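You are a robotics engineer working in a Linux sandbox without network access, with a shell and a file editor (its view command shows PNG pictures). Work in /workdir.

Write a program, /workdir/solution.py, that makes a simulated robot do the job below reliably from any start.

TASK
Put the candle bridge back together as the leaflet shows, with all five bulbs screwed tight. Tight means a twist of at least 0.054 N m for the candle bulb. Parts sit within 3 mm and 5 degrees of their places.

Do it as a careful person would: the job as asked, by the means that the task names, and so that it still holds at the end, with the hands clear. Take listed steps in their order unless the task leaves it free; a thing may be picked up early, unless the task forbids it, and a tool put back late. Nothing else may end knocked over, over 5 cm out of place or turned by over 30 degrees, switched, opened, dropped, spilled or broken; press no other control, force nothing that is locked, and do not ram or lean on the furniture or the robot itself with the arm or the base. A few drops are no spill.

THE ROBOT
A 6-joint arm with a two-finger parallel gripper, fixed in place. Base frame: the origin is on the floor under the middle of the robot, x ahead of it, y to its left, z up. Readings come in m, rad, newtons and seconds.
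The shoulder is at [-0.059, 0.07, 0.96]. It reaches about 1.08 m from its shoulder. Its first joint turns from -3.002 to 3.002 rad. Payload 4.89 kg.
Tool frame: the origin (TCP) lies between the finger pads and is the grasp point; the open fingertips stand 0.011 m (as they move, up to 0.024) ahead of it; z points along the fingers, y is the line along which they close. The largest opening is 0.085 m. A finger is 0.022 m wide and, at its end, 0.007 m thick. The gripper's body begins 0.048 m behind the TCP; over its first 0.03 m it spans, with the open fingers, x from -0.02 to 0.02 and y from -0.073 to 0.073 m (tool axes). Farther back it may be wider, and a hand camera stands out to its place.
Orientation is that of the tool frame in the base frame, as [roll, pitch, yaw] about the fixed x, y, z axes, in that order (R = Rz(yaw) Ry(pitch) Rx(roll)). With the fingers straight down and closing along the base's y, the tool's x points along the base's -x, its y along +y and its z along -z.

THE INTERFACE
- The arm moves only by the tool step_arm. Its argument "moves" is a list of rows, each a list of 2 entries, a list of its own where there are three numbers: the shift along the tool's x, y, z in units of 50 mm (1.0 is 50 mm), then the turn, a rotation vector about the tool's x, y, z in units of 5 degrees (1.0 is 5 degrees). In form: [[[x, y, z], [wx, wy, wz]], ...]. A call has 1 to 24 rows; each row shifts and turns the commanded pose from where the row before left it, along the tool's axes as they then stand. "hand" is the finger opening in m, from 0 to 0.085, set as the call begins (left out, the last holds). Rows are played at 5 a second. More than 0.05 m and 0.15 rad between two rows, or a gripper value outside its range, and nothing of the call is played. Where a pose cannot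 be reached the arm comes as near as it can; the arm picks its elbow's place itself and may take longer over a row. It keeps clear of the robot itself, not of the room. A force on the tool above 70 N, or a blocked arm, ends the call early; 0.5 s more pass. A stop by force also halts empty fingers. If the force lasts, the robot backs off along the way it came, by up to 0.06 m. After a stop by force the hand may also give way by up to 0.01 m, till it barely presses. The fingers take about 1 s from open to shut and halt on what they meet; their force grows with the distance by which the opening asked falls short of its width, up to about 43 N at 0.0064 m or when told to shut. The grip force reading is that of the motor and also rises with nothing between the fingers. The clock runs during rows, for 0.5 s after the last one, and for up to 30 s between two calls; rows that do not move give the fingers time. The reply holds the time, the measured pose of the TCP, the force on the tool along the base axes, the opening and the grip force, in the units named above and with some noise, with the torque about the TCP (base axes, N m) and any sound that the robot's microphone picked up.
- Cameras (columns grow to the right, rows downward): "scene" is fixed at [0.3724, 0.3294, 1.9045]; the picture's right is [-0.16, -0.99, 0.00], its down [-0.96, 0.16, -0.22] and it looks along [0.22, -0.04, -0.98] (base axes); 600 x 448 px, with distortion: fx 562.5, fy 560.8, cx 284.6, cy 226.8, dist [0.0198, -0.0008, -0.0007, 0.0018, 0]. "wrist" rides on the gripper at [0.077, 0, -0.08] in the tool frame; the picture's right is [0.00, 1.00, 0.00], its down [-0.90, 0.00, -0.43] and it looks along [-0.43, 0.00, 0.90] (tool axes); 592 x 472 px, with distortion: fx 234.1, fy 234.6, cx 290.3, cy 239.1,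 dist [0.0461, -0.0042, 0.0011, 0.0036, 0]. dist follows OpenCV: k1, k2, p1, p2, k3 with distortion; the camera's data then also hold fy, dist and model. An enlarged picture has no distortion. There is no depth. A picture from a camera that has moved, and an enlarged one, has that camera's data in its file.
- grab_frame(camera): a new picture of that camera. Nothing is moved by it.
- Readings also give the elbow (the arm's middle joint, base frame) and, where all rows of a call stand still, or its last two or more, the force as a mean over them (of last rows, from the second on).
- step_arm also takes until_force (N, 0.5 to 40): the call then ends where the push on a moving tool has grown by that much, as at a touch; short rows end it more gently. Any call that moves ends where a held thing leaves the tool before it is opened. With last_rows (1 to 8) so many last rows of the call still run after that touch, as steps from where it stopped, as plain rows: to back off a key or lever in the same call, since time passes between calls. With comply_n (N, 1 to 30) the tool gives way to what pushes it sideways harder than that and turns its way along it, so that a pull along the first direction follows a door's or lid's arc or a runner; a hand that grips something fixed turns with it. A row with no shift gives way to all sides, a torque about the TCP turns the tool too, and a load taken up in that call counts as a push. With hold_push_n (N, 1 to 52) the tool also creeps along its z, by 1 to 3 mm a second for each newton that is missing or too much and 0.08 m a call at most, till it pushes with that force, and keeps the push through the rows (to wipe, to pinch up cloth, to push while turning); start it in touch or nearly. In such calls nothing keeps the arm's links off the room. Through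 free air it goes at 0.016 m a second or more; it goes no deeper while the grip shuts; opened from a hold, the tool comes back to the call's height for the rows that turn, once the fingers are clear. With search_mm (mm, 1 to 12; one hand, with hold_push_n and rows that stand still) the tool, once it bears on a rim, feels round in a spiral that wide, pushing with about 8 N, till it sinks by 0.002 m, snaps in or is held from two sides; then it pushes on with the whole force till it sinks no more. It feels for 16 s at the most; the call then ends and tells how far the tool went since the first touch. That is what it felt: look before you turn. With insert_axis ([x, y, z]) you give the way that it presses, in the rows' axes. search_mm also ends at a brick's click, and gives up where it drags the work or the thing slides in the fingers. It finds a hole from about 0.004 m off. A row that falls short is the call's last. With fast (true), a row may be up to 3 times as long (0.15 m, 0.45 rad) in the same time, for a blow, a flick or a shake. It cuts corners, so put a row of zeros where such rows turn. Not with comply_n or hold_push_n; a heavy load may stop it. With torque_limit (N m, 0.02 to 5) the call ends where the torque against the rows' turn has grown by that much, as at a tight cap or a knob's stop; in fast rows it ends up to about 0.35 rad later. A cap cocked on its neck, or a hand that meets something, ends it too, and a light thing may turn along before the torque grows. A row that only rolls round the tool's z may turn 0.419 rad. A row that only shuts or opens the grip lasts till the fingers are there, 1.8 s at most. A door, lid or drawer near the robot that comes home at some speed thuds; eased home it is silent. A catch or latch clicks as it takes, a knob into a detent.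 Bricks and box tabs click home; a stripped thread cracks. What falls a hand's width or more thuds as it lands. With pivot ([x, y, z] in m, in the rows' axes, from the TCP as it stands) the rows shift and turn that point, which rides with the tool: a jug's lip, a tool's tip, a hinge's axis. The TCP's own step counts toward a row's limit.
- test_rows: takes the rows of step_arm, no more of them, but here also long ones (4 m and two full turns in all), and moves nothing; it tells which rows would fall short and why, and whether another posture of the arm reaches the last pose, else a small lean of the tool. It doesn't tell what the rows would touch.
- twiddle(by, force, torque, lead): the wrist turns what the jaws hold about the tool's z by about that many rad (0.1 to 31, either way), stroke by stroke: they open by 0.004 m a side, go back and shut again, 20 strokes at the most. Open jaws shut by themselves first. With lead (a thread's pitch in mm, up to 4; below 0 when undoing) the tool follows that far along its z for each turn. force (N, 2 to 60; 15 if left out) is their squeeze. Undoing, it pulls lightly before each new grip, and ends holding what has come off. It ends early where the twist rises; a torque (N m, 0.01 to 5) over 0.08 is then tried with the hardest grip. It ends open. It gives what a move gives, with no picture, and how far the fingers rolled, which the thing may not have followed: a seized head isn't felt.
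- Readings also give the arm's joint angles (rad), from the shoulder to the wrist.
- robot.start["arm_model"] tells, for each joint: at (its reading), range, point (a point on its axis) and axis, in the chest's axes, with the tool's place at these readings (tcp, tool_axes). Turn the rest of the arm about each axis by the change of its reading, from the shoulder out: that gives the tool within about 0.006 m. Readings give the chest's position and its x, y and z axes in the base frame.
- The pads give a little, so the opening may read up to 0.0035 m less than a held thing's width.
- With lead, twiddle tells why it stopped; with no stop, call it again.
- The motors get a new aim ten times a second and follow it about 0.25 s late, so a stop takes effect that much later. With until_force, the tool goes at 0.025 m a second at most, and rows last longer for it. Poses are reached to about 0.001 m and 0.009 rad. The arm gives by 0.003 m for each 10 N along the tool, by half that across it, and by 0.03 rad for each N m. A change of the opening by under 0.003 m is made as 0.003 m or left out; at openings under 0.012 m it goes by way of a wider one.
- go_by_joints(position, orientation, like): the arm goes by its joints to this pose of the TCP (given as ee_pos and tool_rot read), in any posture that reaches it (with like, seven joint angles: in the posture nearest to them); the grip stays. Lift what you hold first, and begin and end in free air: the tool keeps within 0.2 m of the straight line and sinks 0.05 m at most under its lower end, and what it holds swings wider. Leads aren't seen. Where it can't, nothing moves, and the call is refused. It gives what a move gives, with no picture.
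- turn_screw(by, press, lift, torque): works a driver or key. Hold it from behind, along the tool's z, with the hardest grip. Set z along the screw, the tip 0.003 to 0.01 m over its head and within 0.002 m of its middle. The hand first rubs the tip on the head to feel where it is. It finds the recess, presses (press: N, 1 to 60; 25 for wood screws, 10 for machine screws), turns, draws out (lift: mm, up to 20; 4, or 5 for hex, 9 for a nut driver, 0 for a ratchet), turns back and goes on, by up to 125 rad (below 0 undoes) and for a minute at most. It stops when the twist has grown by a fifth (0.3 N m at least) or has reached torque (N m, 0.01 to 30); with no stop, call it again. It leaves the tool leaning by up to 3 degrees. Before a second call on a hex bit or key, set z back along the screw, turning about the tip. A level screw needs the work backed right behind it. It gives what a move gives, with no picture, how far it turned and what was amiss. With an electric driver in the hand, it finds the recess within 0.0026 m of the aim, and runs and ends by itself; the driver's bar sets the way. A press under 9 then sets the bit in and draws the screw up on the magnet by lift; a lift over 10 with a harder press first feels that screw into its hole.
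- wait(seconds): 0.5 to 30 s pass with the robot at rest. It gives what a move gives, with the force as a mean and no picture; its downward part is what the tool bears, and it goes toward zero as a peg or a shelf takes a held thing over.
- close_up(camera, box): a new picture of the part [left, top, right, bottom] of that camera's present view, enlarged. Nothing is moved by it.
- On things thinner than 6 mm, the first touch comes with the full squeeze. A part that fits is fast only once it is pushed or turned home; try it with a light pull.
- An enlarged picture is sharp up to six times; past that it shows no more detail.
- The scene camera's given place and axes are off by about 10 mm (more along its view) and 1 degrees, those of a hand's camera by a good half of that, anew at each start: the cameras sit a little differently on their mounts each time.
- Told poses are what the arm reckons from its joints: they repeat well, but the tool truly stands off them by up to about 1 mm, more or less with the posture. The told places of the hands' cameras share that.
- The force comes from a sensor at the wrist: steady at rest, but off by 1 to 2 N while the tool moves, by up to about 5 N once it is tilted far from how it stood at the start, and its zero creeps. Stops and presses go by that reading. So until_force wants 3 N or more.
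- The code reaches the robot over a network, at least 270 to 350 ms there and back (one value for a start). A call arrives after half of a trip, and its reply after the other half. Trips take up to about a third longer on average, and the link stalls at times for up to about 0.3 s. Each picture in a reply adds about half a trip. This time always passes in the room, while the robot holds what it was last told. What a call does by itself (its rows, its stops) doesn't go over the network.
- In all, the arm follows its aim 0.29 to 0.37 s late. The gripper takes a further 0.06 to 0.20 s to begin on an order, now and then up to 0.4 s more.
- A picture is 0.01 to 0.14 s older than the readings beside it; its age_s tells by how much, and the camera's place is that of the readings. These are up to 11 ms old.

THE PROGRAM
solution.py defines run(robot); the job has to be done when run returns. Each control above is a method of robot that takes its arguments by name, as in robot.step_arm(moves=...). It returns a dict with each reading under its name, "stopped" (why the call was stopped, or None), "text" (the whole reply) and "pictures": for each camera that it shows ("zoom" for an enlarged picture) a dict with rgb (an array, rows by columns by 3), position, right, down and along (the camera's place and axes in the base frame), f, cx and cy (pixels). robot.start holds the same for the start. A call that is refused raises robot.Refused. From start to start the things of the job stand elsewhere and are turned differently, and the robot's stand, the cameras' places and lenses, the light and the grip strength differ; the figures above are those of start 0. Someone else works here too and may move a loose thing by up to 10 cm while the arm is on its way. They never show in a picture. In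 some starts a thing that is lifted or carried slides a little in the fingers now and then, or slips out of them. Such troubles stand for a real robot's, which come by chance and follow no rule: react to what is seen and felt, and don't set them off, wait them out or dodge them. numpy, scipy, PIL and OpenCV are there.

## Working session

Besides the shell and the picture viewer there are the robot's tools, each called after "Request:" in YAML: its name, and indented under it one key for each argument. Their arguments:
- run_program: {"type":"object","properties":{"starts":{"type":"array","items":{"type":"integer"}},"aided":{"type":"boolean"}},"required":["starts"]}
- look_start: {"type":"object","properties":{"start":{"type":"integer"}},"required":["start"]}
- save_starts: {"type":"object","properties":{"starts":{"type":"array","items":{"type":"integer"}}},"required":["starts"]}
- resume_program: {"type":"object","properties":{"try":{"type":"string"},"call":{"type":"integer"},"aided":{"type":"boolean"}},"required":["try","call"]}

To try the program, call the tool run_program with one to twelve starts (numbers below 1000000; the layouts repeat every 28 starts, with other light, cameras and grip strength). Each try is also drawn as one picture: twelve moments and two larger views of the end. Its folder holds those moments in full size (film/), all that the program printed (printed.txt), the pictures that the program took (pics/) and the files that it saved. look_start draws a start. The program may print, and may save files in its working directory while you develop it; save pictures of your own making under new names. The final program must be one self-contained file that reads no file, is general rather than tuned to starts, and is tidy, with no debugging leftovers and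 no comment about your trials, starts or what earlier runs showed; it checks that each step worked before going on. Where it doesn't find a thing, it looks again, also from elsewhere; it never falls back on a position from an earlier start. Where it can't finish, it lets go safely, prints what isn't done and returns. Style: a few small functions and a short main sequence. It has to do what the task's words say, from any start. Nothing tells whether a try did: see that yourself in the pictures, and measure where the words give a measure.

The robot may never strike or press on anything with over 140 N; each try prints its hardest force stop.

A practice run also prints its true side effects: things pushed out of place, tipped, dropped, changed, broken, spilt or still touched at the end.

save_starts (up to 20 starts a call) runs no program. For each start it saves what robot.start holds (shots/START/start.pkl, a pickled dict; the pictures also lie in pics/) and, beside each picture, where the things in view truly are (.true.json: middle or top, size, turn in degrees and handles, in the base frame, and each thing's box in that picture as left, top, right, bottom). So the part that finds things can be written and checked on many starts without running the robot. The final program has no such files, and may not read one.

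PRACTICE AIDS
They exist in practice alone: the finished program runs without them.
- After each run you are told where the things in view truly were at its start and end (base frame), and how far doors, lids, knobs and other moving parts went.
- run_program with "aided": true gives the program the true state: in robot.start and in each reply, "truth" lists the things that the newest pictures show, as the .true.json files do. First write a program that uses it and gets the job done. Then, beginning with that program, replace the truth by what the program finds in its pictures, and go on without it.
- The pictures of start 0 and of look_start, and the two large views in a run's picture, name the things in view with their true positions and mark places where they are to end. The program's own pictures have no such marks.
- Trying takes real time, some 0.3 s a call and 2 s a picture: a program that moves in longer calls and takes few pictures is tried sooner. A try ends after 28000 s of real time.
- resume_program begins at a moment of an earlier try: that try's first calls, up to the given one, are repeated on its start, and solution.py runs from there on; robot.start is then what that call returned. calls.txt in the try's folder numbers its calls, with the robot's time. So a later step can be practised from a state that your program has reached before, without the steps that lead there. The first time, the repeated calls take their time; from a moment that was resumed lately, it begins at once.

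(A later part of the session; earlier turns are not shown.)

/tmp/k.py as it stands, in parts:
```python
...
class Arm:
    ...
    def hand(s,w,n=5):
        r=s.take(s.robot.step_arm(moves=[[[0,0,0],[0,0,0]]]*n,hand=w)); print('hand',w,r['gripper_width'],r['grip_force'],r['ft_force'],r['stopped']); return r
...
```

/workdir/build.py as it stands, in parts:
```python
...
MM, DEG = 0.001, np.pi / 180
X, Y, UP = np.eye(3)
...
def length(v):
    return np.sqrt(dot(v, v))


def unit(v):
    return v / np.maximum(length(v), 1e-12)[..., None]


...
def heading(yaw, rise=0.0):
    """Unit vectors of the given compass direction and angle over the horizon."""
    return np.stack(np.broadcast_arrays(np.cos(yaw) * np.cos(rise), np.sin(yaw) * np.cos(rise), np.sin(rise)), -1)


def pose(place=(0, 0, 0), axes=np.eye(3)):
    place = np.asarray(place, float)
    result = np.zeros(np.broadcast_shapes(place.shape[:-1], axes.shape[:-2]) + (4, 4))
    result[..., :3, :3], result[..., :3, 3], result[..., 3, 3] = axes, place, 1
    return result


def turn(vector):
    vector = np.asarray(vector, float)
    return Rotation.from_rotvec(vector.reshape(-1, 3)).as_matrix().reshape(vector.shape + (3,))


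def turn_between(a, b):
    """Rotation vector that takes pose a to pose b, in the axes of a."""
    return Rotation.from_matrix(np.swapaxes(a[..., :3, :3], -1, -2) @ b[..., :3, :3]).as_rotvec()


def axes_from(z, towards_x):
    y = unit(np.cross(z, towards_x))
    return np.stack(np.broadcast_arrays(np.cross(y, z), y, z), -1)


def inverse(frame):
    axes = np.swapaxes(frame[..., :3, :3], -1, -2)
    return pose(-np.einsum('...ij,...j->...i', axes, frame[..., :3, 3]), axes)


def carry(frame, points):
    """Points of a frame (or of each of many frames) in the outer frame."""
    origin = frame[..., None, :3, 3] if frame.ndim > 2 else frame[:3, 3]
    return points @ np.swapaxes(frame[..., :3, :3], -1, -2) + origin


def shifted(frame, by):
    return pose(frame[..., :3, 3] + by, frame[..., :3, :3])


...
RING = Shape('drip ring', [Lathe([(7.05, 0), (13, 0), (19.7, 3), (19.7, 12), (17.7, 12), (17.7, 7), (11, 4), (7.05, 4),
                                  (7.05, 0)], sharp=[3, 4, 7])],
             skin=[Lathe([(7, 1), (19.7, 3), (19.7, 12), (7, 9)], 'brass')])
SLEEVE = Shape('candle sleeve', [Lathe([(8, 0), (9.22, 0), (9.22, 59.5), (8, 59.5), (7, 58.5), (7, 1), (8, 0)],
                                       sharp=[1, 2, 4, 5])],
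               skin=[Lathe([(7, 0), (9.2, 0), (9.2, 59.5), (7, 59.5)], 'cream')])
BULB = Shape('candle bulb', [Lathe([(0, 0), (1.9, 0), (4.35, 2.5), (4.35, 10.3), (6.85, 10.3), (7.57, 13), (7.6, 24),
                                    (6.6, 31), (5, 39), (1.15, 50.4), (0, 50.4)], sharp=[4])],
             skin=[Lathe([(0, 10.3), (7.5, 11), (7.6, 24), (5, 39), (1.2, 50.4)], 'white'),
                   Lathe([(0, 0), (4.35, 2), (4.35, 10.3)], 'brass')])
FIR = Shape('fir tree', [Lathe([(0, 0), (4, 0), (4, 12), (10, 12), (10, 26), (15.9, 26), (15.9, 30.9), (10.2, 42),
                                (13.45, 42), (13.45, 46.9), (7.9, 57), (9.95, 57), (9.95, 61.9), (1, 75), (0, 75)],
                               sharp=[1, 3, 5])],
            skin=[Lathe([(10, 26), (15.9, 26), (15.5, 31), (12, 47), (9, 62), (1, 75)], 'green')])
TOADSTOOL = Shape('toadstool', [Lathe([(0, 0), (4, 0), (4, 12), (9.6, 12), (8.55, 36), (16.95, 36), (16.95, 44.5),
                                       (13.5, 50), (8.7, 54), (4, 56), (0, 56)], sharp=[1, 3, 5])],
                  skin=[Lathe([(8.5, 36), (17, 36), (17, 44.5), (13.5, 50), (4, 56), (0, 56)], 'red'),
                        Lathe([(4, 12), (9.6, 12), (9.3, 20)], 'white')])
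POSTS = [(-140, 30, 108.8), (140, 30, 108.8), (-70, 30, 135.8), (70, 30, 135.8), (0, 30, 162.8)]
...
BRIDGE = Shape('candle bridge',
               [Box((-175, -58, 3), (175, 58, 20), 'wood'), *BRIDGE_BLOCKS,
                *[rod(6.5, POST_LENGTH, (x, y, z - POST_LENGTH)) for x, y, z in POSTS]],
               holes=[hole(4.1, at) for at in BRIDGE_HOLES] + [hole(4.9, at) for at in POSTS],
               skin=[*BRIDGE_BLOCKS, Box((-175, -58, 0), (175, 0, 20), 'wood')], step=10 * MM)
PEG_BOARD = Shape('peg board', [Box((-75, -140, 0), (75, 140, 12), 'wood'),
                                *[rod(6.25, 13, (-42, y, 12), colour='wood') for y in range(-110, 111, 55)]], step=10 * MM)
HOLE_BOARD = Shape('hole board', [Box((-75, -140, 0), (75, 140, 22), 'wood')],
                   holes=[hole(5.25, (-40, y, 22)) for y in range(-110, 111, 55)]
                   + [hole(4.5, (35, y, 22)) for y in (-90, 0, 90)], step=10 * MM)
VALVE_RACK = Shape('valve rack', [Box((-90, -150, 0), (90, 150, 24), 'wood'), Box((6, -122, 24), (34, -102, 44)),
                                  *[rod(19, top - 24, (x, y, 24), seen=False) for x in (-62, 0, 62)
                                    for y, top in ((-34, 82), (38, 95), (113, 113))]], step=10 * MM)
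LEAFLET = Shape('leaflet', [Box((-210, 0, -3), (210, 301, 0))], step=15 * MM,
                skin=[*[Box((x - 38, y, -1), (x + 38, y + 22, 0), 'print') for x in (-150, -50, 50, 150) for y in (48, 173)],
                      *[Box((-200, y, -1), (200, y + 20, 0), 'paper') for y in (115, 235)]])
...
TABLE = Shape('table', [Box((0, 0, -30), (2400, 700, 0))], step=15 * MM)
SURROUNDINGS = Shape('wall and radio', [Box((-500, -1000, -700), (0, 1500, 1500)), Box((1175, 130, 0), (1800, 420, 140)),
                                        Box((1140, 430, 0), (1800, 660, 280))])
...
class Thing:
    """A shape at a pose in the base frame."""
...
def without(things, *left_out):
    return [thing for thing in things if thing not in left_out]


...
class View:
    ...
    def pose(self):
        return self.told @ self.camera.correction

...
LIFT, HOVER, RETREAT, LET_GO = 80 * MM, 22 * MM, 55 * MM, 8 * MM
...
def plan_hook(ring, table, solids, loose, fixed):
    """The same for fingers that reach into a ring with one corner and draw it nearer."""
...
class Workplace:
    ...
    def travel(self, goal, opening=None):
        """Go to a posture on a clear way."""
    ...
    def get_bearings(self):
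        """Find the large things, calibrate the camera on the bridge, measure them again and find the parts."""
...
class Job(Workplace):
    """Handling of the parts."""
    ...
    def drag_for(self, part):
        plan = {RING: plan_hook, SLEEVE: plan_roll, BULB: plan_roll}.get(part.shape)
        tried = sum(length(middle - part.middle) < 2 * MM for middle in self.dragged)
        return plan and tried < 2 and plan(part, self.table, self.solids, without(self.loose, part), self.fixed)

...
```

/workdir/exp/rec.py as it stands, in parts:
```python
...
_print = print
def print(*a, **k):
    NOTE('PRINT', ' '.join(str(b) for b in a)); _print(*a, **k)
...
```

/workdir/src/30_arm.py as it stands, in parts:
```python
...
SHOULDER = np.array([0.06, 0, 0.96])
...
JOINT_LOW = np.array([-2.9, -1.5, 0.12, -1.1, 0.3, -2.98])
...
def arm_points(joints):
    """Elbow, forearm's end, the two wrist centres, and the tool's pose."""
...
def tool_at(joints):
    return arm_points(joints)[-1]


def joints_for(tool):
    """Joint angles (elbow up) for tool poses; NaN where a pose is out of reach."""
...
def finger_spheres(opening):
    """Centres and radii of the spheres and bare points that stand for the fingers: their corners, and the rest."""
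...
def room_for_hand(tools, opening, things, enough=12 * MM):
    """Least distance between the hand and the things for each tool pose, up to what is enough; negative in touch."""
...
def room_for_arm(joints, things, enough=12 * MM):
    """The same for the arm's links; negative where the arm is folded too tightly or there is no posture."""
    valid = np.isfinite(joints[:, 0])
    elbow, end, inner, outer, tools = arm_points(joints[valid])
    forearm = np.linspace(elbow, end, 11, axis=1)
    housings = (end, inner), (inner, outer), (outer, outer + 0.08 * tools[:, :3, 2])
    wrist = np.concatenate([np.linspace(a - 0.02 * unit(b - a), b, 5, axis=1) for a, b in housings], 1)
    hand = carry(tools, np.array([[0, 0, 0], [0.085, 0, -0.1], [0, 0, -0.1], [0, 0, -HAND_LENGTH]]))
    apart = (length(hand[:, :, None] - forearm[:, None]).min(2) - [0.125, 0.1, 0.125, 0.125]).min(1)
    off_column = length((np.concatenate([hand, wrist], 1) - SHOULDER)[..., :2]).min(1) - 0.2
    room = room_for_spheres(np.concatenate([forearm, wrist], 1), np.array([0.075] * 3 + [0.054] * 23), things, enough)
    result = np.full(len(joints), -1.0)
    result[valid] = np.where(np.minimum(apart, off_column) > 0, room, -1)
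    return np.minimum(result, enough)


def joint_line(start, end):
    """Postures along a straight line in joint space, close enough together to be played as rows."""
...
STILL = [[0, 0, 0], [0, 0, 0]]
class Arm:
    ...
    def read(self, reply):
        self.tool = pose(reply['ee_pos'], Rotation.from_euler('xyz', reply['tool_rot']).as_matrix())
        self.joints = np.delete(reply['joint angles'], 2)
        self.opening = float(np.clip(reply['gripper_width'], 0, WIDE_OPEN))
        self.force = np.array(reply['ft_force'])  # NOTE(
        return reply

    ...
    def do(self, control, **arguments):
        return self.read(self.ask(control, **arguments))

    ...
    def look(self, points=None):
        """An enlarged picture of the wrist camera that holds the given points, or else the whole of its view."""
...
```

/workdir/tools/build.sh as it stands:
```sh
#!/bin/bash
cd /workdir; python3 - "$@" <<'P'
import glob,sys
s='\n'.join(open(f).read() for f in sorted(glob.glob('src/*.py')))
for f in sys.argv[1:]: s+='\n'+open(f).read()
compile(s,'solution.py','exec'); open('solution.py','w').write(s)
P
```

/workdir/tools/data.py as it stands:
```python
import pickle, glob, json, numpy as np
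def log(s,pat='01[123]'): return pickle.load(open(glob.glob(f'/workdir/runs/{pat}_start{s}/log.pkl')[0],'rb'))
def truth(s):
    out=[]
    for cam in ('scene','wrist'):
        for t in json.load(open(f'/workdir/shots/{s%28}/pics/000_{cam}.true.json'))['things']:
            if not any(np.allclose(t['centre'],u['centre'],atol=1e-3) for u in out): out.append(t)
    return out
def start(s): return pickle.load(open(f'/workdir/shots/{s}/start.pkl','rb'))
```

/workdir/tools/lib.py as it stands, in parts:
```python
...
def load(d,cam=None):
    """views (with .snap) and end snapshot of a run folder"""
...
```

```bash
cd /workdir && sed -n 108,125p runs/032_start17/calls.txt | cut -c1-700; ls runs/032_start17/ ; cat tools/resume.py; cat exp/e14.py
```

```text
108 307.5 s close_up
109 313.0 s step_arm
110 313.5 s close_up
111 316.5 s step_arm
112 316.9 s close_up
113 323.8 s step_arm
114 330.0 s step_arm
115 332.1 s step_arm
116 337.0 s step_arm
117 341.0 s step_arm
118 341.4 s close_up
119 344.8 s step_arm
120 345.2 s close_up
121 351.5 s step_arm
122 357.7 s step_arm
123 359.7 s step_arm
124 364.6 s step_arm
125 368.6 s step_arm
calls.txt
film
film.png
log.pkl
notes.txt
pics
printed.txt
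solution.py
"""resume.py DIR VIEW [DIR VIEW ...]: writes exp/state.py; the state is chosen at run time by the tool's place"""
exec(open('/workdir/tools/lib.py').read())
import json,base64
S=[]
for d,i in zip(sys.argv[1::2],map(int,sys.argv[2::2])):
    L=pickle.load(open(f'/workdir/runs/{d}/log.pkl','rb')); V=[l for l in L if l[0]=='view']
    snap=V[i+1][4] if i+1<len(V) else L[-1][1]
    lens=json.load(open(f'/workdir/runs/{d}/pics/000_wrist.json')); lens={k:lens[k] for k in('f','cx','cy','dist')}; lens['shape']=cv2.imread(f'/workdir/runs/{d}/pics/000_wrist.png').shape
    now=V[i][4]
    state=dict(snap,held=now['held'],filled=now['filled'],failed=now['failed'],lens=lens,cot=inverse(V[i][2])@camera_pose(V[i][1]),tool=V[i][2])
    S.append(state); print(d,'call',now['calls'])
js=json.dumps(S,default=lambda a:a.tolist())
open('/workdir/exp/state.py','w').write('''
import json
STATES = json.loads(%r)
def _arm_init(self, robot):
    self.robot = robot; self.read(robot.start)
    self.state = s = min(STATES, key=lambda s: length(np.array(s['tool'])[:3, 3] - self.tool[:3, 3]))
    self.lens = dict(s['lens'], rgb=np.zeros(s['lens']['shape'])); self.camera = Camera(); self.camera.mount = np.array(s['mount']); self.camera.grey = np.array(s['grey']); self.camera_on_tool = np.array(s['cot'])
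Arm.__init__ = _arm_init
def _bearings(self):
    s = self.arm.state; SH = {q.name: q for q in (RING,SLEEVE,BULB,FIR,TOADSTOOL,BRIDGE,PEG_BOARD,HOLE_BOARD,VALVE_RACK,LEAFLET,TABLE,SURROUNDINGS)}
    T = [Thing(SH[n], np.array(p)) for n, p in s['fixed']]
    self.bridge, self.boards, self.leaflet, self.table, self.furniture = T[0], T[1:4], T[4], T[5], T[5:7]
    self.loose = [Thing(SH[n], np.array(p)) for n, p in s['loose']]
    self.filled = [ALL_SEATS[k] for k in s['filled']]; self.finished = list(self.filled)
    self.held = s['held'] and SH[s['held']]; self.grip = np.array(s['grip'])
ALL_SEATS = list(SEATS)
Workplace.get_bearings = _bearings
'''%js)
def main(robot):
    job = Job(robot); job.get_bearings(); arm = job.arm
    far = [p for p in job.loose if p.shape is RING and length((p.middle - SHOULDER)[:2]) > 1.03]
    if far:
        for k, (d, z) in enumerate([(15, 12), (12, 6)]):
            ring = job.inspect(far[0] if k == 0 else ring)
            out = unit((ring.middle - SHOULDER) * [1, 1, 0]); yaw = np.arctan2(out[1], out[0])
            axes = axes_from(heading(yaw - 5 * DEG, (33 - 90) * DEG), UP) @ turn(UP * (90 - 30 * k) * DEG)
            corners = np.array([[x, y, fingertip(0)] for x in (-0.011, 0.011) for y in (-0.0075, 0.0075)]) @ axes.T
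            low = corners[corners[:, 2] < corners[:, 2].min() + 1e-4].mean(0)
            start = pose(ring.pose[:3, 3] - d * MM * out + z * MM * UP - low, axes)
            NOTE('room', room_for_arm(joints_for(start[None]), job.things, 0.05) / MM, room_for_hand(start[None], 0, without(job.things, ring)) / MM, joints_for(start))
            old = ring.middle; job.drag(ring, start, -0.02 * out, -0.02 * out)
            ring = job.inspect(ring); NOTE('moved', (ring.middle - old) / MM, -20 * out)
        return
    for k in range(7):
        hard = [p for p in job.loose if p.shape in (BULB, FIR) and job.crowding(p) > -0.2 and not job.grasp_to_move(p)]
        NOTE('hard', hard)
        if not hard: break
        part = next((p for p in hard if job.drag_for(p)), hard[0])
        try:
            part = job.inspect(part); job.bring_into_open(part)
            if part in job.loose: want = part.middle; new = job.inspect(part); NOTE('off', (new.middle - want) / MM, angle(new.axis, part.axis) / DEG)
        except Trouble as t:
            print(t); job.free_hand(); job.survey(False)
run = main
```

```bash
cd /workdir && cat tools/lib.py tools/replay.py; cat > /tmp/h1.py <<'E'
exec(open('/workdir/tools/lib.py').read())
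L=pickle.load(open('/workdir/runs/032_start17/log.pkl','rb')); V=[l for l in L if l[0]=='view']
SH = {q.name: q for q in (RING,SLEEVE,BULB,FIR,TOADSTOOL,BRIDGE,PEG_BOARD,HOLE_BOARD,VALVE_RACK,LEAFLET,TABLE,SURROUNDINGS)}
s=V[43][4]
T=[Thing(SH[n],p) for n,p in s['fixed']]; loose=[Thing(SH[n],p) for n,p in s['loose']]
ring=[p for p in loose if p.shape is RING][0]
print(ring.middle, length((ring.middle-SHOULDER)[:2]))
table=T[5]; solids=T[:5]+T[7:]
r=plan_hook(ring,table,solids,without(loose,ring),T)
print(r); print(joints_for(r[0]), joints_for(shifted(r[0],-0.004*UP)),joints_for(shifted(r[0],0.08*UP)))
print('wall', carry(inverse(table.pose), ring.middle))
E
python3 /tmp/h1.py
```

```text
import glob, sys, time, pickle, os
exec(compile('\n'.join(open(f).read() for f in sorted(glob.glob('/workdir/src/*.py'))),'/workdir/build.py','exec'))
open('/workdir/build.py','w').write('\n'.join(open(f).read() for f in sorted(glob.glob('/workdir/src/*.py'))))
sys.path.insert(0,'/workdir/tools')
from data import *
np.set_printoptions(suppress=True,linewidth=160,precision=3)
def draw(view,things,scale=1,held=(),crop=None,col=(0,255,255)):
    im=cv2.resize(view.rgb,None,fx=scale,fy=scale,interpolation=cv2.INTER_CUBIC)
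    for t in things:
        e=Edges(t,view,[o for o in things if o is not t],0.001)
        if e.count:
            for u in (view.project(e.points)[0]+0.5)*scale-0.5: cv2.circle(im,(int(u[0]*16),int(u[1]*16)),12,col,-1,cv2.LINE_AA,4)
    return im
def sheet(ims,cols,f='/tmp/a.png',labels=None):
    h=max(i.shape[0] for i in ims); w=max(i.shape[1] for i in ims); rows=(len(ims)+cols-1)//cols
    M=np.zeros((h*rows,w*cols,3),np.uint8)
    for k,i in enumerate(ims):
        M[k//cols*h:k//cols*h+i.shape[0],k%cols*w:k%cols*w+i.shape[1]]=i
        if labels: cv2.putText(M,str(labels[k]),(k%cols*w+3,k//cols*h+14),0,0.45,(255,255,0),1,cv2.LINE_AA)
    cv2.imwrite(f,M[...,::-1])
def oldviews(L,cam,tag='tile'):
    return [View(cam,l['pic'],pose(l['p'],l['R']),l['w']) for l in L if l['tag']==tag or tag is None]
def fulls(L,cam):
    F=[]
    for l in L:
        if l['tag']=='full':
            p=dict(l['pic']); K=np.array([[p['f'],0,p['cx']],[0,p['fy'],p['cy']],[0,0,1]]); K2=K.copy(); K2[0,0]=K2[1,1]=p['f']=p['f']*1.06
            p['rgb']=cv2.undistort(p['rgb'],K,np.array(p['dist']),None,K2); F.append(View(cam,p,pose(l['p'],l['R']),0.085))
    return F
def ortho(v,T,x0,x1,y0,y1,r,z=0):
    g=np.stack(np.meshgrid(np.arange(x0,x1,r),np.arange(y1,y0,-r),[z]),-1)[:,:,0]*MM
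    uv=v.project(carry(T,g))[0].astype(np.float32); return cv2.remap(v.rgb,uv,None,cv2.INTER_LINEAR),cv2.remap(v.free,uv,None,cv2.INTER_LINEAR)
def ticks(o,x0,x1,y0,y1,r,step=100):
    for x in range(int(np.ceil(x0/step))*step,int(x1),step): u=int((x-x0)/r); cv2.line(o,(u,0),(u,8),(0,255,255)); cv2.putText(o,str(x),(u+2,18),0,0.35,(255,255,0))
    for y in range(int(np.ceil(y0/step))*step,int(y1),step): u=int((y1-y)/r); cv2.line(o,(0,u),(8,u),(0,255,255)); cv2.putText(o,str(y),(10,u+4),0,0.35,(255,255,0))
    return o
SHAPES={s.name:s for s in (RING,SLEEVE,BULB,FIR,TOADSTOOL,BRIDGE,PEG_BOARD,HOLE_BOARD,VALVE_RACK,LEAFLET,TABLE,SURROUNDINGS)}
def load(d,cam=None):
    """views (with .snap) and end snapshot of a run folder"""
    L=pickle.load(open(f'/workdir/runs/{d}/log.pkl','rb')); files=sorted(glob.glob(f'/workdir/runs/{d}/pics/*_zoom.png'),key=lambda f:int(os.path.basename(f).split('_')[0]))
    cam=cam or Camera(); V=[]
    for l,f in zip([l for l in L if l[0]=='view'],files):
        p=dict(l[1]); p['rgb']=cv2.imread(f)[...,::-1].copy(); v=View(cam,p,l[2],l[3],*l[5:6]); v.snap=l[4]; v.meta=l[1]; V.append(v)
    end=L[-1][1]
    if end: cam.mount=end['mount'].copy(); cam.grey=end['grey']
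    return V,end
def things_of(snap,key='fixed'): return [Thing(SHAPES[n],p.copy()) for n,p in snap[key]]
def classes(v):
    im=np.zeros(v.rgb.shape,np.float32)
    for n,c in (('brass',(255,160,0)),('cream',(0,200,255)),('white',(255,255,255)),('green',(0,255,0)),('red',(255,0,0))):
        im+=np.maximum(v.colour(n),0)[...,None]*np.array(c)
    return np.uint8(np.clip(im,0,255))
def recal(d):
    V,end=load(d); s=V[3].snap; V[0].camera.mount=s['mount'].copy(); T=things_of(s); bridge=T[0]; before=bridge.pose
    calibrate(bridge,V[3:9],[T[4]])
    for t in T[1:5]: t.pose=bridge.pose@inverse(before)@t.pose; settle(t,V[:9],T[:5])
    f=T[3].pose@TABLE_FROM_RACK; f[2,3]=bridge.pose[2,3]; T[5].pose=T[6].pose=f
    return V,T
def recal(d):
    V,end=load(d); s=V[3].snap; V[0].camera.mount=s['mount'].copy(); T=things_of(s); bridge=T[0]; before=bridge.pose
    calibrate(bridge,V[3:9],[T[4]])
    for t in T[1:5]: t.pose=bridge.pose@inverse(before)@t.pose
    settle(T[4],V[:9],T[:1]); T[1:4]=[settle_either_way(b.shape,b.pose,V[:9],[T[0],T[4]])[1] for b in T[1:4]]
    if carry(inverse(T[3].pose),bridge.middle)[0]>0: T[3].pose=T[3].pose@pose(axes=turn(np.pi*UP))
    f=T[3].pose@TABLE_FROM_RACK; f[2,3]=bridge.pose[2,3]; T[5].pose=T[6].pose=f
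    return V,T
def report(st,dbg,found,all=True):
    tr=truth(st)
    for p,m1,m2,sh,gap,m in dbg:
        c=[t for t in tr if t['name']==p.shape.name]; e=min(c,key=lambda t:length(t['centre']-p.middle)) if c else None
        d=(p.middle-e['centre'])*1e3 if e else None; near=e and length(d)<25; tilt=angle(p.axis,UP)/DEG
        if not all and p in found and max(m1,m2)>0.85 and (not near or (length(d)<4 and (abs(tilt-e['tilt'])<7 or abs(180-tilt-e['tilt'])<7 and p.shape is SLEEVE))): continue
        if not all and p not in found and max(m1,m2)<0.55 and not near: continue
        print('%s %-13s %.2f %.2f sh %5.2f gap %4.1f m %4.1f tilt %3.0f'%('+' if p in found else '-',p.shape.name,m1,m2,sh,gap*1e3,m,tilt), ('err %s tilt %d'%(np.round(d,1),e['tilt'])) if near else np.round(p.middle,3))
def close_sets(sts=(0,9,1,21),run='017'):
    """(start, part, its four close views, others)"""
    out=[]
    for st in sts:
        V,end=load(f'{run}_start{st}'); T=things_of(end); L=things_of(end,'loose')
        for k,p in enumerate(L):
            C=V[15+4*k:19+4*k]; out.append((st,p,C,T[:6]+[q for q in L if q is not p]))
    return out
def notes_of(d): return [l for l in pickle.load(open(f'/workdir/runs/{d}/log.pkl','rb')) if l[0]=='note']
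def load_some(d,idx):
    L=[l for l in pickle.load(open(f'/workdir/runs/{d}/log.pkl','rb')) if l[0]=='view']; files=sorted(glob.glob(f'/workdir/runs/{d}/pics/*_zoom.png'),key=lambda f:int(os.path.basename(f).split('_')[0]))
    cam=Camera(); V=[]
    for i in idx:
        l=L[i]; p=dict(l[1]); p['rgb']=cv2.imread(files[i])[...,::-1].copy()
        if l[4]: cam.mount=l[4]['mount'].copy(); cam.grey=l[4]['grey']
        v=View(cam,p,l[2],l[3] or 0.02,l[5]); v.snap=l[4]; v.meta=l[1]; v.index=i; v.opening=l[3]; V.append(v)
    return V
def noted(d,i):
    out=[]
    for n in notes_of(d):
        if n[2]==i and n[1] in('held','bridge','sits','pre'): out.append(Thing(SHAPES[n[3][0][0]],n[3][0][1]))
        if n[2] in(i,i+1) and n[1]=='inspect': out+=[Thing(SHAPES[a],b) for a,b in n[3][1]]
    return out
def show(d,idx,cols=3,size=440,f='/tmp/a.png',marks=True):
    ims=[]
    for v in load_some(d,idx):
        im=draw(v,noted(d,v.index) if marks else [],2,held=[]) ; 
        if marks and v.snap and v.snap['held']: im=draw(v,T:=noted(d,v.index),2,held=[t for t in T if t.shape is not BRIDGE])
        ims.append(cv2.resize(im,(size,int(size*im.shape[0]/im.shape[1])),interpolation=cv2.INTER_AREA))
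    sheet(ims,cols,f,list(idx))
def NOTE(*a): pass
def topview(things,centre,half=0.12,px=440,tools=(),opening=0.02):
    im=np.full((px,px,3),60,np.uint8); f=lambda p:np.int32(np.column_stack([px/2-(p[:,1]-centre[1])*px/2/half,px/2-(p[:,0]-centre[0])*px/2/half])*16)
    cols=dict(wood=(170,130,80),red=(170,40,40))
    P=[(carry(t.pose,p.hull),t,p) for t in things if t.shape not in(TABLE,SURROUNDINGS) for p in t.shape.pieces]
    for h,t,p in sorted(P,key=lambda a:a[0][:,2].max()):
        c={RING:(220,180,40),SLEEVE:(240,230,190),BULB:(255,255,255),FIR:(30,140,50),TOADSTOOL:(255,60,60)}.get(t.shape) or cols.get(p.colour,(120,120,160))
        H=cv2.convexHull(f(h)); cv2.fillConvexPoly(im,H,c,cv2.LINE_AA,4); cv2.polylines(im,[H],True,(0,0,0),1,cv2.LINE_AA,4)
        if t.shape is BULB: cv2.circle(im,tuple(f(t.pose[None,:3,3])[0]),40,(200,150,0),-1,cv2.LINE_AA,4)
    for T in tools:
        B=hand_boxes(opening)
        for b in B[:4]: cv2.polylines(im,[cv2.convexHull(f(carry(T,b)))],True,(0,255,255),1,cv2.LINE_AA,4)
    return im
exec(open('/workdir/tools/lib.py').read())
import json,types
NOTES=[]
def NOTE(*a): NOTES.append(a)
def exposed(d,idx,grey=None):
    V=load_some(d,idx); cam=V[0].camera
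    if grey:
        k=grey/np.median(V[1].rgb[100:300,150:450,1]) if cam.grey[0]==90 else grey/cam.grey[1]
        out=[]
        for v in V:
            im=v.rgb*k+(np.random.default_rng(0).normal(0,1.5,v.rgb.shape) if k<1 else 0)
            out.append(View(cam,dict(v.meta,rgb=np.uint8(np.clip(im+.5,0,255))),v.tool,v.opening,v.distance))
        V=out
    cam.mount=np.zeros(6); return V
class Replay(Workplace):
    def __init__(self,d,grey=None,upto=15):
        L=[l for l in pickle.load(open(f'/workdir/runs/{d}/log.pkl','rb')) if l[0]=='view']
        first=next((i for i,l in enumerate(L) if l[4]),3)
        self.V=exposed(d,[i for i in [0,1,2,*range(first,first+12)] if i<len(L)],grey)
        sc=json.load(open(f'/workdir/runs/{d}/pics/000_scene.json'))
        self.arm=types.SimpleNamespace(camera=self.V[0].camera,robot=types.SimpleNamespace(start=dict(pictures=dict(scene=sc))))
        self.bridge=self.table=self.leaflet=self.held=None; self.boards,self.furniture,self.loose,self.filled=[],[],[],[]
    def overview(self,aim,turned): return self.V[:3] if turned==0 else []
    def bridge_views(self,_): return self.V[3:9]
    def table_views(self,*a): return self.V[9:15]
RUNS={0:'020_start0',1:'023_start1',3:'024_start3',9:'023_start9',10:'023_start10',11:'024_start11',16:'024_start16',20:'024_start20',21:'018_start21',23:'018_start23'}
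for d in os.listdir('/workdir/runs'):
    if d[:3] in('028','029'): RUNS[int(d[9:])%28]=d

RUNS.update({21:'030_start21',17:'030_start17',6:'030_start6',23:'030_start23'})
[0.922 0.622 0.745] 1.0628187229336763
(array([[-0.785, -0.396,  0.477,  0.906],
       [-0.248,  0.906,  0.344,  0.616],
       [-0.568,  0.152, -0.809,  0.771],
       [ 0.   ,  0.   ,  0.   ,  1.   ]]), array([-0.06 ,  0.004,  0.   ]), array([-0.06 ,  0.004,  0.   ]))
[0.482 1.556 0.16  2.34  1.487 0.145] [0.482 1.565 0.152 2.341 1.487 0.145] [0.482 1.444 0.19  2.257 1.487 0.145]
wall [0.155 0.421 0.006]
```

```bash
cd /workdir && python3 tools/resume.py 032_start17 42 && cat > exp/e15.py <<'E'
def main(robot):
    job = Job(robot); job.get_bearings(); arm = job.arm
    ring = [p for p in job.loose if p.shape is RING][0]
    start, stroke, shift = job.drag_for(ring)
    job.travel(joints_for(shifted(start, LIFT * UP)), 0)
    for h in 50, 30, 15, 10, 5, 0, -3, -3, -6:
        t = shifted(start, h * MM * UP)
        chain = np.array([arm.tool, t]); sh = (inverse(chain[:-1]) @ chain[1:])[:, :3, 3] / 0.05; tu = turn_between(chain[:-1], chain[1:]) / (5 * DEG)
        mv = np.stack([sh, tu], 1).tolist()
        _print(robot.test_rows(moves=mv)['text'][:300])
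        r = arm.do('step_arm', moves=mv + [STILL, STILL])
        _print(h, r['stopped'], (arm.tool - t)[:3, 3] / MM, turn_between(t, arm.tool) / DEG, np.round(arm.joints * 100), np.round(joints_for(t) * 100), arm.force)
    _print(r['text'])
    arm.look(ring.middle + 3 * (ring.hull - ring.middle))
    _print(robot.start.get('arm_model'))
run = main
E
tools/build.sh exp/state.py exp/e15.py exp/rec.py
```

```text
032_start17 call 112
```

Request:
resume_program:
  try: "032_start17"
  call: 112

```text
start 17: the program ran to its end; ended at 342 s after 20 calls; force stops 0; side effects: bridge base is still touched; picture: runs/033_start17/film.png
truly, at the start (base frame, m): candle bridge middle [0.755, 0.23, 0.821], turned -90.0 degrees; drip ring middle [0.645, 0.433, 0.755], turned 167.0 degrees; candle sleeve middle [0.673, 0.637, 0.77], turned -122.0 degrees; drip ring middle [0.85, 0.574, 0.758], turned -75.0 degrees; candle sleeve middle [0.712, 0.503, 0.782], turned 172.0 degrees; drip ring middle [0.922, 0.622, 0.746], turned 6.0 degrees; candle sleeve middle [0.521, 0.537, 0.77], turned -69.0 degrees; drip ring middle [0.599, 0.278, 0.746], turned -74.0 degrees; candle sleeve middle [0.88, 0.376, 0.77], turned 116.0 degrees; drip ring middle [0.866, 0.512, 0.754], turned -83.0 degrees; candle sleeve middle [0.539, 0.631, 0.77], turned 9.0 degrees; fir tree middle [0.542, 0.077, 0.777], turned 90.0 degrees; toadstool middle [0.538, -0.137, 0.768], turned 159.0 degrees; fir tree middle [0.6, 0.119, 0.777], turned 58.0 degrees; candle bulb middle [0.862, -0.012, 0.748], turned -109.0 degrees; candle bulb middle [0.856, 0.054, 0.748], turned -136.0 degrees
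truly, at the end (base frame, m): candle bridge middle [0.755, 0.23, 0.821], turned -90.0 degrees; drip ring middle [0.785, 0.3, 0.818], turned 165.0 degrees; candle sleeve middle [0.673, 0.637, 0.77], turned -122.0 degrees; drip ring middle [0.785, 0.09, 0.791], turned -7.0 degrees; drip ring middle [0.92, 0.622, 0.746], turned 6.0 degrees; candle sleeve middle [0.521, 0.537, 0.77], turned -69.0 degrees; candle sleeve middle [0.88, 0.376, 0.77], turned 116.0 degrees; drip ring middle [0.785, 0.16, 0.818], turned -3.0 degrees; candle sleeve middle [0.539, 0.631, 0.77], turned 9.0 degrees; fir tree middle [0.542, 0.077, 0.777], turned 90.0 degrees; toadstool middle [0.538, -0.137, 0.768], turned 159.0 degrees; fir tree middle [0.6, 0.119, 0.777], turned 58.0 degrees; candle bulb middle [0.862, -0.012, 0.748], turned -109.0 degrees; candle bulb middle [0.856, 0.054, 0.748], turned -136.0 degrees; candle bulb middle [0.834, -0.155, 0.748], turned -21.0 degrees; candle bulb middle [0.667, 0.104, 0.748], turned 103.0 degrees
. 149.  15.] [ 0.6  0.7 -0.2]
every row is in reach
30 None [0.3  0.21 0.13] [-0.21 -0.2   0.05] [ 48. 150.  20. 233. 148.  15.] [ 48. 150.  20. 232. 149.  15.] [ 0.5  0.2 -0.5]
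every row is in reach
15 None [ 0.3   0.21 -0.67] [-0.21 -0.2   0.05] [ 48. 153.  19. 234. 148.  15.] [ 48. 153.  18. 233. 149.  15.] [0.6 0.1 0. ]
every row is in reach
10 None [-0.7   0.31  0.53] [ 0.26  0.3  -0.09] [ 48. 154.  17. 232. 149.  14.] [ 48. 154.  18. 234. 149.  15.] [ 0.8  0.5 -0.1]
every row is in reach
5 None [ 0.4  -0.69 -0.07] [-0.21 -0.2   0.05] [ 48. 154.  19. 235. 148.  14.] [ 48. 155.  17. 234. 149.  15.] [0.4 0.5 0.3]
every row is in reach
0 None [ 0.1   0.21 -0.27] [ 0.06  0.17 -0.07] [ 48. 157.  13. 232. 149.  14.] [ 48. 156.  16. 234. 149.  15.] [ 0.8  0.2 -0.2]
every row is in reach
-3 None [0.3  0.21 0.53] [ 0.06  0.12 -0.08] [ 48. 157.  13. 232. 149.  14.] [ 48. 156.  15. 234. 149.  15.] [0.7 0.4 0. ]
every row is in reach
-3 None [-0.6   0.21  1.03] [ 0.06  0.01 -0.1 ] [ 48. 156.  16. 234. 149.  14.] [ 48. 156.  15. 234. 149.  15.] [ 0.7  0.2 -0.4]
every row is in reach
-6 None [-0.3   2.41  5.53] [-0.5  -0.42  0.01] [ 48. 156.  16. 235. 148.  15.] [ 48. 157.  15. 234. 149.  15.] [ 0.5  0.1 -0.8]
t: 341.2
ee_pos: [0.9054, 0.6184, 0.771]
tool_rot: [2.946, 0.611, -2.838]
ft_force: [0.5, 0.1, -0.8]
mean force: [0.46, 0.16, -0.47]
ft_torque: [0.06, 0.0, -0.01]
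gripper_width: 0.0
grip_force: 32.4
joint angles: [0.482, 1.56, 0.0, 0.157, 2.351, 1.48, 0.147]
elbow: [0.433, 0.2029, 0.964]
joints allow a turn about the tool's z of: [2.793, -3.142]
the forearm leant on something, up to 26 N
chest position: [-0.0003, 0.0, 0.96]
chest axes: [[1.0, 0.0, 0.0003], [0.0, 1.0, -0.0001], [-0.0003, 0.0001, 1.0]]
{'at': [-0.07086, 0.05568, 0.0, 1.81549, 1.87012, 1.57132, -0.06981], 'range': [[-2.96706, 2.96706], [-1.65806, 1.95477], [0.0, 0.0], [0.03491, 2.86234], [-1.15192, 4.76475], [-2.96706, 2.96706], [-3.05433, 3.05433]], 'point': [[0.06, 0.0, 0.0], [0.0698, 0.1377, 0.0], [0.0698, 0.1377, 0.0], [0.0841, 0.0053, 0.4243], [0.4576, -0.0212, 0.3083], [0.4666, 0.1055, 0.3083], [0.5662, 0.0984, 0.2082]], 'axis': [[0.0, 0.0, 1.0], [0.0707, 0.9975, 0.0], [0.0, 0.0, 0.0], [0.0707, 0.9975, 0.0], [-0.0707, -0.9975, 0.0], [-0.9975, 0.0707, 0.0011], [-0.0012, -0.0004, -1.0]], 'slides': [False, False, False, False, False, False, False], 'tcp': [0.5661, 0.0983, 0.0662], 'tool_axes': [[-1.0, 0.0009, 0.0012], [0.0009, 1.0, -0.0004], [-0.0012, -0.0004, -1.0]]}
real 197 cpu 1 calls 20
```

```bash
cd /workdir && cat >> /tmp/h1.py <<'E'
q=np.array([0.482, 1.56, 0.157, 2.351, 1.48, 0.147])
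q=joints_for(pose([0.9054, 0.6184, 0.771],Rotation.from_euler('xyz',[2.946, 0.611, -2.838]).as_matrix())); print(q)
el,end,inner,outer,tool=arm_points(q); print(el,end,inner,outer,tool[:3,3])
F=pose(end,axes_from(UP,heading(q[0])))
for p in POSTS: print(p, carry(inverse(F),carry(T[0].pose,np.array(p)*MM))/MM)
print(room_for_arm(q[None],T+loose,0.05))
E
python3 /tmp/h1.py | tail -8; ls runs/033_start17/film; grep -il "leant" runs/*/printed.txt
```

```text
[0.482 1.56  0.16  2.352 1.479 0.147]
[0.437 0.197 0.965] [0.78  0.377 0.907] [0.718 0.495 0.907] [0.789 0.533 0.966] [0.905 0.618 0.771]
(-140, 30, 108.8) [  1.259  -8.821 -58.437]
(140, 30, 108.8) [-128.656 -256.857  -58.437]
(-70, 30, 135.8) [-31.22  -70.83  -31.437]
(70, 30, 135.8) [ -96.177 -194.848  -31.437]
(0, 30, 162.8) [ -63.698 -132.839   -4.437]
[0.005]
00_0s.png
01_19s.png
02_41s.png
03_55s.png
04_75s.png
05_118s.png
06_140s.png
07_173s.png
08_215s.png
09_247s.png
10_299s.png
11_342s.png
runs/033_start17/printed.txt
```

View /workdir/runs/033_start17/film.png

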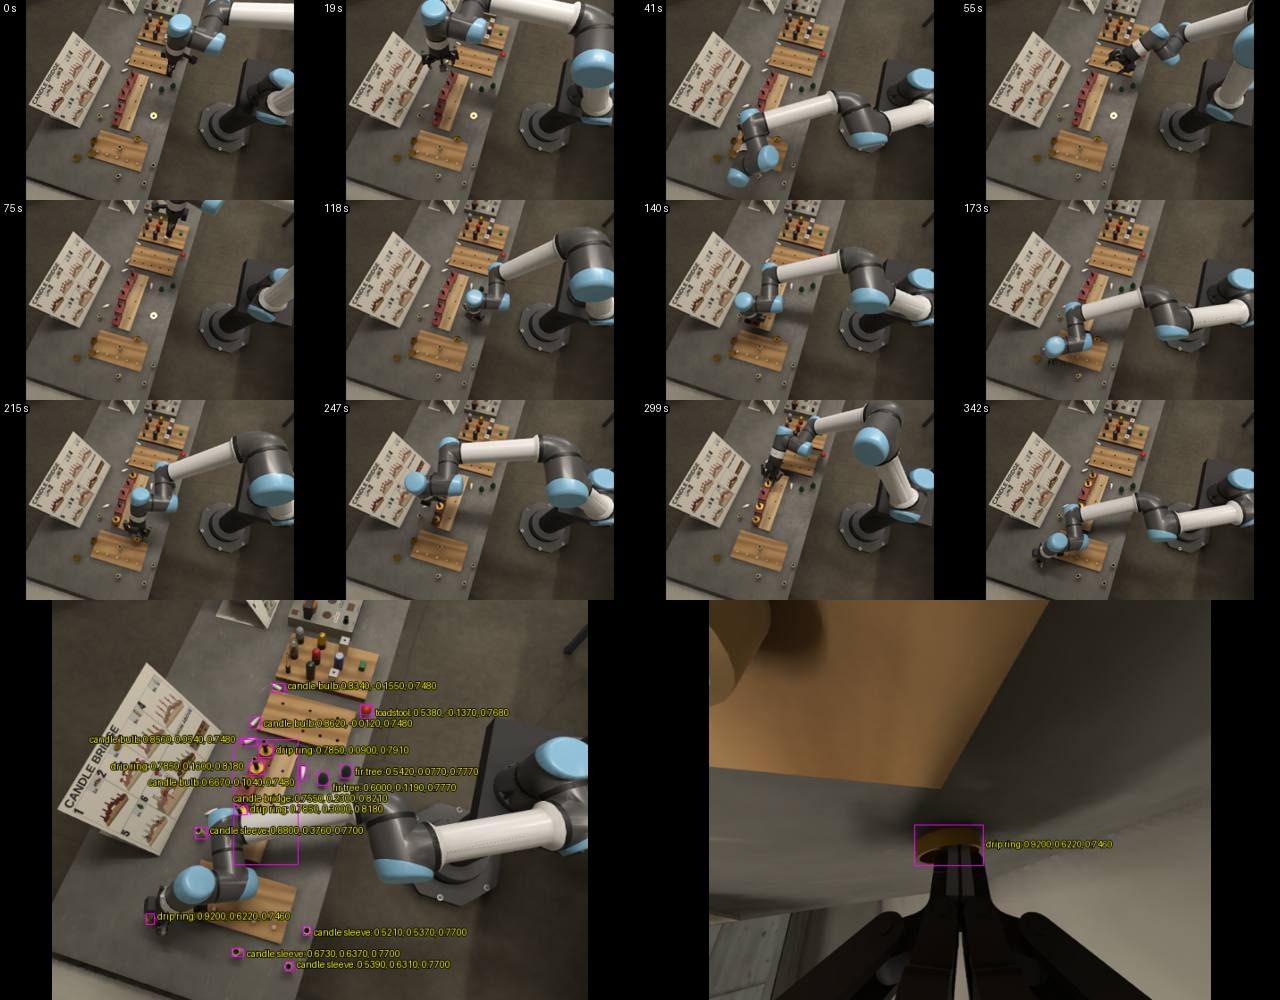

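```bash
cd /workdir && head -8 runs/032_start11/notes.txt | cut -c1-150; python3 tools/resume.py 032_start11 16 && cat > exp/e16.py <<'E'
def go(arm, q):
    tools = tool_at(joint_line(arm.joints, q))
    while len(tools):
        chain, tools = np.concatenate([arm.tool[None], tools[:22]]), tools[22:]
        sh = (inverse(chain[:-1]) @ chain[1:])[:, :3, 3] / 0.05; tu = turn_between(chain[:-1], chain[1:]) / (5 * DEG)
        r = arm.do('step_arm', moves=np.stack([sh, tu], 1).tolist() + [STILL, STILL])
    return r
def point(q, which, off):
    el, end, inner, outer, tool = arm_points(q)
    left = heading(q[0] + np.pi / 2); fa = unit(end - el); drop = unit(outer - inner); z = tool[:3, 2]
    if which == 'end': return end + off[0] * fa + off[1] * left
    if which == 'outer': return outer + off[0] * drop + off[1] * z
def solve(which, off, target, pitch, q0):
    def full(v): return np.array([v[0], v[1], v[2], v[1] + v[2] + pitch, np.pi / 2, 0.0])
    return full(least_squares(lambda v: point(full(v), which, off) - target, q0[:3]).x)
def main(robot):
    job = Job(robot); job.get_bearings(); arm = job.arm
    post = carry(job.bridge.pose, np.array(POSTS[4]) * MM)
    q = np.array([0.4, 0.3, 1.8, 2.1, np.pi / 2, 0])
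    job.travel(solve('end', (0, 0), post + 0.2 * UP, np.pi / 2, q), 0)
    for which, off, pitch in PROBES:
        off = np.array(off) * MM
        go(arm, solve(which, off, post + 0.13 * UP, pitch * DEG, q))
        hit = None
        for h in np.arange(82, 15, -3):
            r = go(arm, solve(which, off, post + h * MM * UP, pitch * DEG, q))
            lines = [l for l in r['text'].split('\n') if 'leant' in l]
            if lines or r['stopped']:
                hit = lines or r['stopped']; break
        _print(which, off / MM, pitch, h, np.round((point(joints_for(arm.tool), which, off) - post) / MM), hit)
        go(arm, solve(which, off, post + 0.13 * UP, pitch * DEG, q))
PROBES = [('end', (0, y), 90) for y in (0, -30, -50, -65, 40, 80, 134, 165, 185)] + [('end', (x, 0), 90) for x in (-50, -120, -200, 35)] + [('outer', (x, z), 0) for x, z in ()]
run = main
E
tools/build.sh exp/state.py exp/e16.py exp/rec.py
```

```text
v2 c7 large candle bridge 0.77 0.76
v2 c7 boards (1.63 1.53 1.10 1.44 1.89 1.35 0.86 1.19 1.57)
v2 c7 large leaflet 0.89 0.71
v14 c33 boards (1.63 1.49 1.15 1.48 1.85 1.21 1.07 1.03 1.49)
v16 c37 inspect <ring [672 193 745] t0> [<ring [672 192 746] t0>] []
v16 c37 plan cost 1.3 tilt 0/0 w 39.4+5.0
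v17 c39 pre <ring [672 192 746] t0> 0.88 (0.09 0.50 0.00)
v17 c41 grip None 0.32 39.10 39.40 (0.70 0.30 -0.10)
032_start11 call 37
```

```bash
cd /workdir && sed -i 's/(0, y), 90)/(0, y), 115)/; s/(x, 0), 90)/(x, 0), 115)/; s/post + 0.2 \* UP, np.pi \/ 2, q), 0)/post + 0.2 * UP, 115 * DEG, q), 0)/' exp/e16.py && tools/build.sh exp/state.py exp/e16.py exp/rec.py
```

```text
(no output)
```

Request:
resume_program:
  try: "032_start11"
  call: 37

```text
start 11: the program ran to its end; ended at 378 s after 168 calls; force stops 0; side effects: none; picture: runs/034_start11/film.png
truly, at the start (base frame, m): candle bridge middle [0.491, 0.244, 0.821], turned -115.0 degrees; drip ring middle [0.672, 0.192, 0.746], turned -174.0 degrees; candle sleeve middle [0.713, 0.582, 0.77], turned 43.0 degrees; drip ring middle [0.497, 0.721, 0.746], turned 90.0 degrees; candle sleeve middle [0.402, 0.539, 0.77], turned 9.0 degrees; drip ring middle [0.424, 0.632, 0.746], turned -58.0 degrees; candle sleeve middle [0.599, 0.548, 0.782], turned 135.0 degrees; drip ring middle [0.724, 0.649, 0.746], turned -105.0 degrees; candle sleeve middle [0.608, 0.653, 0.77], turned -122.0 degrees; drip ring middle [0.54, 0.654, 0.746], turned 173.0 degrees; candle sleeve middle [0.439, 0.515, 0.782], turned 6.0 degrees; fir tree middle [0.651, -0.167, 0.764], turned 1.0 degrees; toadstool middle [0.485, -0.152, 0.768], turned -91.0 degrees; fir tree middle [0.389, -0.125, 0.777], turned -173.0 degrees; candle bulb middle [0.556, 0.024, 0.748], turned -178.0 degrees; candle bulb middle [0.668, 0.107, 0.748], turned 112.0 degrees
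truly, at the end (base frame, m): candle bridge middle [0.491, 0.245, 0.821], turned -115.0 degrees; drip ring middle [0.672, 0.192, 0.746], turned -174.0 degrees; candle sleeve middle [0.713, 0.582, 0.77], turned 43.0 degrees; drip ring middle [0.497, 0.721, 0.746], turned 90.0 degrees; candle sleeve middle [0.402, 0.539, 0.77], turned 9.0 degrees; drip ring middle [0.424, 0.632, 0.746], turned -58.0 degrees; candle sleeve middle [0.599, 0.548, 0.782], turned 135.0 degrees; drip ring middle [0.724, 0.649, 0.746], turned -105.0 degrees; candle sleeve middle [0.608, 0.653, 0.77], turned -122.0 degrees; drip ring middle [0.54, 0.654, 0.746], turned 173.0 degrees; candle sleeve middle [0.439, 0.515, 0.782], turned 6.0 degrees; fir tree middle [0.651, -0.167, 0.764], turned 1.0 degrees; toadstool middle [0.485, -0.152, 0.768], turned -91.0 degrees; fir tree middle [0.389, -0.125, 0.777], turned -173.0 degrees; candle bulb middle [0.556, 0.024, 0.748], turned -178.0 degrees; candle bulb middle [0.668, 0.107, 0.748], turned 112.0 degrees
end [0. 0.] 115 64 [-0. -0. 67.] ['the forearm leant on something, up to 32 N']
end [  0. -30.] 115 58 [-1. -1. 59.] ['the forearm leant on something, up to 9 N']
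end [  0. -50.] 115 37 [ 0. -0. 38.] ['the forearm leant on something, up to 8 N']
end [  0. -65.] 115 16 [ 2. -1. 15.] None
end [ 0. 40.] 115 58 [-1. -1. 60.] ['the forearm leant on something, up to 6 N']
end [ 0. 80.] 115 40 [ 1. -1. 42.] ['the forearm leant on something, up to 26 N']
end [  0. 134.] 115 61 [ 0. -0. 63.] ['the forearm leant on something, up to 18 N']
end [  0. 165.] 115 52 [-0.  1. 52.] ['the forearm leant on something, up to 5 N']
end [  0. 185.] 115 16 [-1. -1. 16.] None
end [-50.   0.] 115 82 [  6.   3. 103.] ['the forearm leant on something, up to 74 N']
end [-120.    0.] 115 82 [  2.  -1. 109.] ['the forearm leant on something, up to 68 N']
end [-200.    0.] 115 82 [ -1.  -0. 118.] ['the forearm leant on something, up to 79 N']
end [35.  0.] 115 37 [ 0.  0. 38.] ['the forearm leant on something, up to 15 N']
real 157 cpu 2 calls 168
```

```bash
cd /workdir && python3 - <<'E'
import re
p='src/30_arm.py'; s=open(p).read()
s=s.replace("""    forearm = np.linspace(elbow, end, 11, axis=1)
""","""    forearm = np.linspace(elbow, end + 0.01 * unit(end - elbow), 11, axis=1) + 0.05 * (inner - end)[:, None]
""")
s=s.replace("np.array([0.075] * 3 + [0.054] * 23)","np.append(np.linspace(0.085, 0.063, 11), [0.052] * 15)")
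open(p,'w').write(s)
E
cat > /tmp/h2.py <<'E'
exec(open('/tmp/h1.py').read().split("r=plan_hook")[0])
JOINT_LOW[2]=0.05
outward = np.arctan2(*(ring.middle - SHOULDER)[1::-1])
swing, lean, spin = np.array(list(itertools.product(range(-60, 61, 6), range(20, 66, 2), range(15, 360, 30)))).T
attitudes = pose(axes=axes_from(heading(outward + swing * DEG, (lean - 90) * DEG), UP) @ turn(UP * spin[:, None] * DEG))
corners = carry(attitudes, finger_spheres(0)[0][:, :3])
lowest = corners[np.arange(len(corners)), corners[..., 2].argmin(1)]
starts = shifted(attitudes, carry(ring.pose, 5 * MM * UP) - 12.5 * MM * heading(outward) - lowest)
J=joints_for(starts); room=room_for_arm(J,T+loose,0.05); hand=room_for_hand(starts,0,T+without(loose,ring),0.01)
for lo in (0.05,0.12,0.2,0.3):
  ok=np.flatnonzero((J[:,2]>lo)&(hand>0.002))
  print(lo)
  for k in ok[np.argsort(-room[ok])][:8]: print(swing[k],lean[k],spin[k],J[k],round(room[k]/MM,1),round(hand[k]/MM,1))
E
python3 /tmp/h2.py
```

```text
[0.922 0.622 0.745] 1.0628187229336763
0.05
-30 46 45 [ 0.575  1.654  0.054  2.453  1.905 -2.014] 9.0 5.2
-30 46 225 [0.575 1.654 0.054 2.453 1.905 1.127] 9.0 5.2
-30 44 75 [ 0.566  1.591  0.168  2.471  1.887 -1.486] 8.3 3.1
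-30 44 255 [0.566 1.591 0.168 2.471 1.887 1.655] 8.3 3.1
-24 46 105 [ 0.568  1.584  0.212  2.565  1.828 -1.052] 7.1 5.2
-24 46 285 [0.568 1.584 0.212 2.565 1.828 2.089] 7.1 5.2
-24 44 285 [0.565 1.609 0.135 2.479 1.817 2.096] 6.8 5.2
-24 44 105 [ 0.565  1.609  0.135  2.479  1.817 -1.046] 6.8 5.2
0.12
-30 44 75 [ 0.566  1.591  0.168  2.471  1.887 -1.486] 8.3 3.1
-30 44 255 [0.566 1.591 0.168 2.471 1.887 1.655] 8.3 3.1
-24 46 105 [ 0.568  1.584  0.212  2.565  1.828 -1.052] 7.1 5.2
-24 46 285 [0.568 1.584 0.212 2.565 1.828 2.089] 7.1 5.2
-24 44 105 [ 0.565  1.609  0.135  2.479  1.817 -1.046] 6.8 5.2
-24 44 285 [0.565 1.609 0.135 2.479 1.817 2.096] 6.8 5.2
-24 46 15 [ 0.563  1.574  0.228  2.572  1.824 -2.627] 3.8 5.2
-24 46 195 [0.563 1.574 0.228 2.572 1.824 0.515] 3.8 5.2
0.2
-24 46 105 [ 0.568  1.584  0.212  2.565  1.828 -1.052] 7.1 5.2
-24 46 285 [0.568 1.584 0.212 2.565 1.828 2.089] 7.1 5.2
-24 46 195 [0.563 1.574 0.228 2.572 1.824 0.515] 3.8 5.2
-24 46 15 [ 0.563  1.574  0.228  2.572  1.824 -2.627] 3.8 5.2
-24 46 135 [ 0.56   1.567  0.241  2.579  1.823 -0.534] 2.1 5.2
-24 46 315 [0.56  1.567 0.241 2.579 1.823 2.607] 2.1 5.2
-18 38 255 [0.521 1.548 0.201 2.402 1.699 1.475] 1.6 5.2
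-18 38 75 [ 0.521  1.548  0.201  2.402  1.699 -1.667] 1.6 5.2
0.3
-24 50 135 [ 0.566  1.553  0.318  2.711  1.843 -0.549] -4.9 5.2
-24 50 315 [0.566 1.553 0.318 2.711 1.843 2.593] -4.9 5.2
-24 50 15 [ 0.568  1.559  0.307  2.705  1.845 -2.641] -6.3 5.2
-24 50 195 [0.568 1.559 0.307 2.705 1.845 0.5  ] -6.3 3.9
-18 44 285 [0.545 1.531 0.303 2.588 1.733 2.002] -8.0 5.2
-18 44 105 [ 0.545  1.531  0.303  2.588  1.733 -1.139] -8.0 5.2
-18 46 285 [0.547 1.521 0.348 2.658 1.74  1.998] -8.3 5.2
-18 46 105 [ 0.547  1.521  0.348  2.658  1.74  -1.144] -8.3 5.2
```

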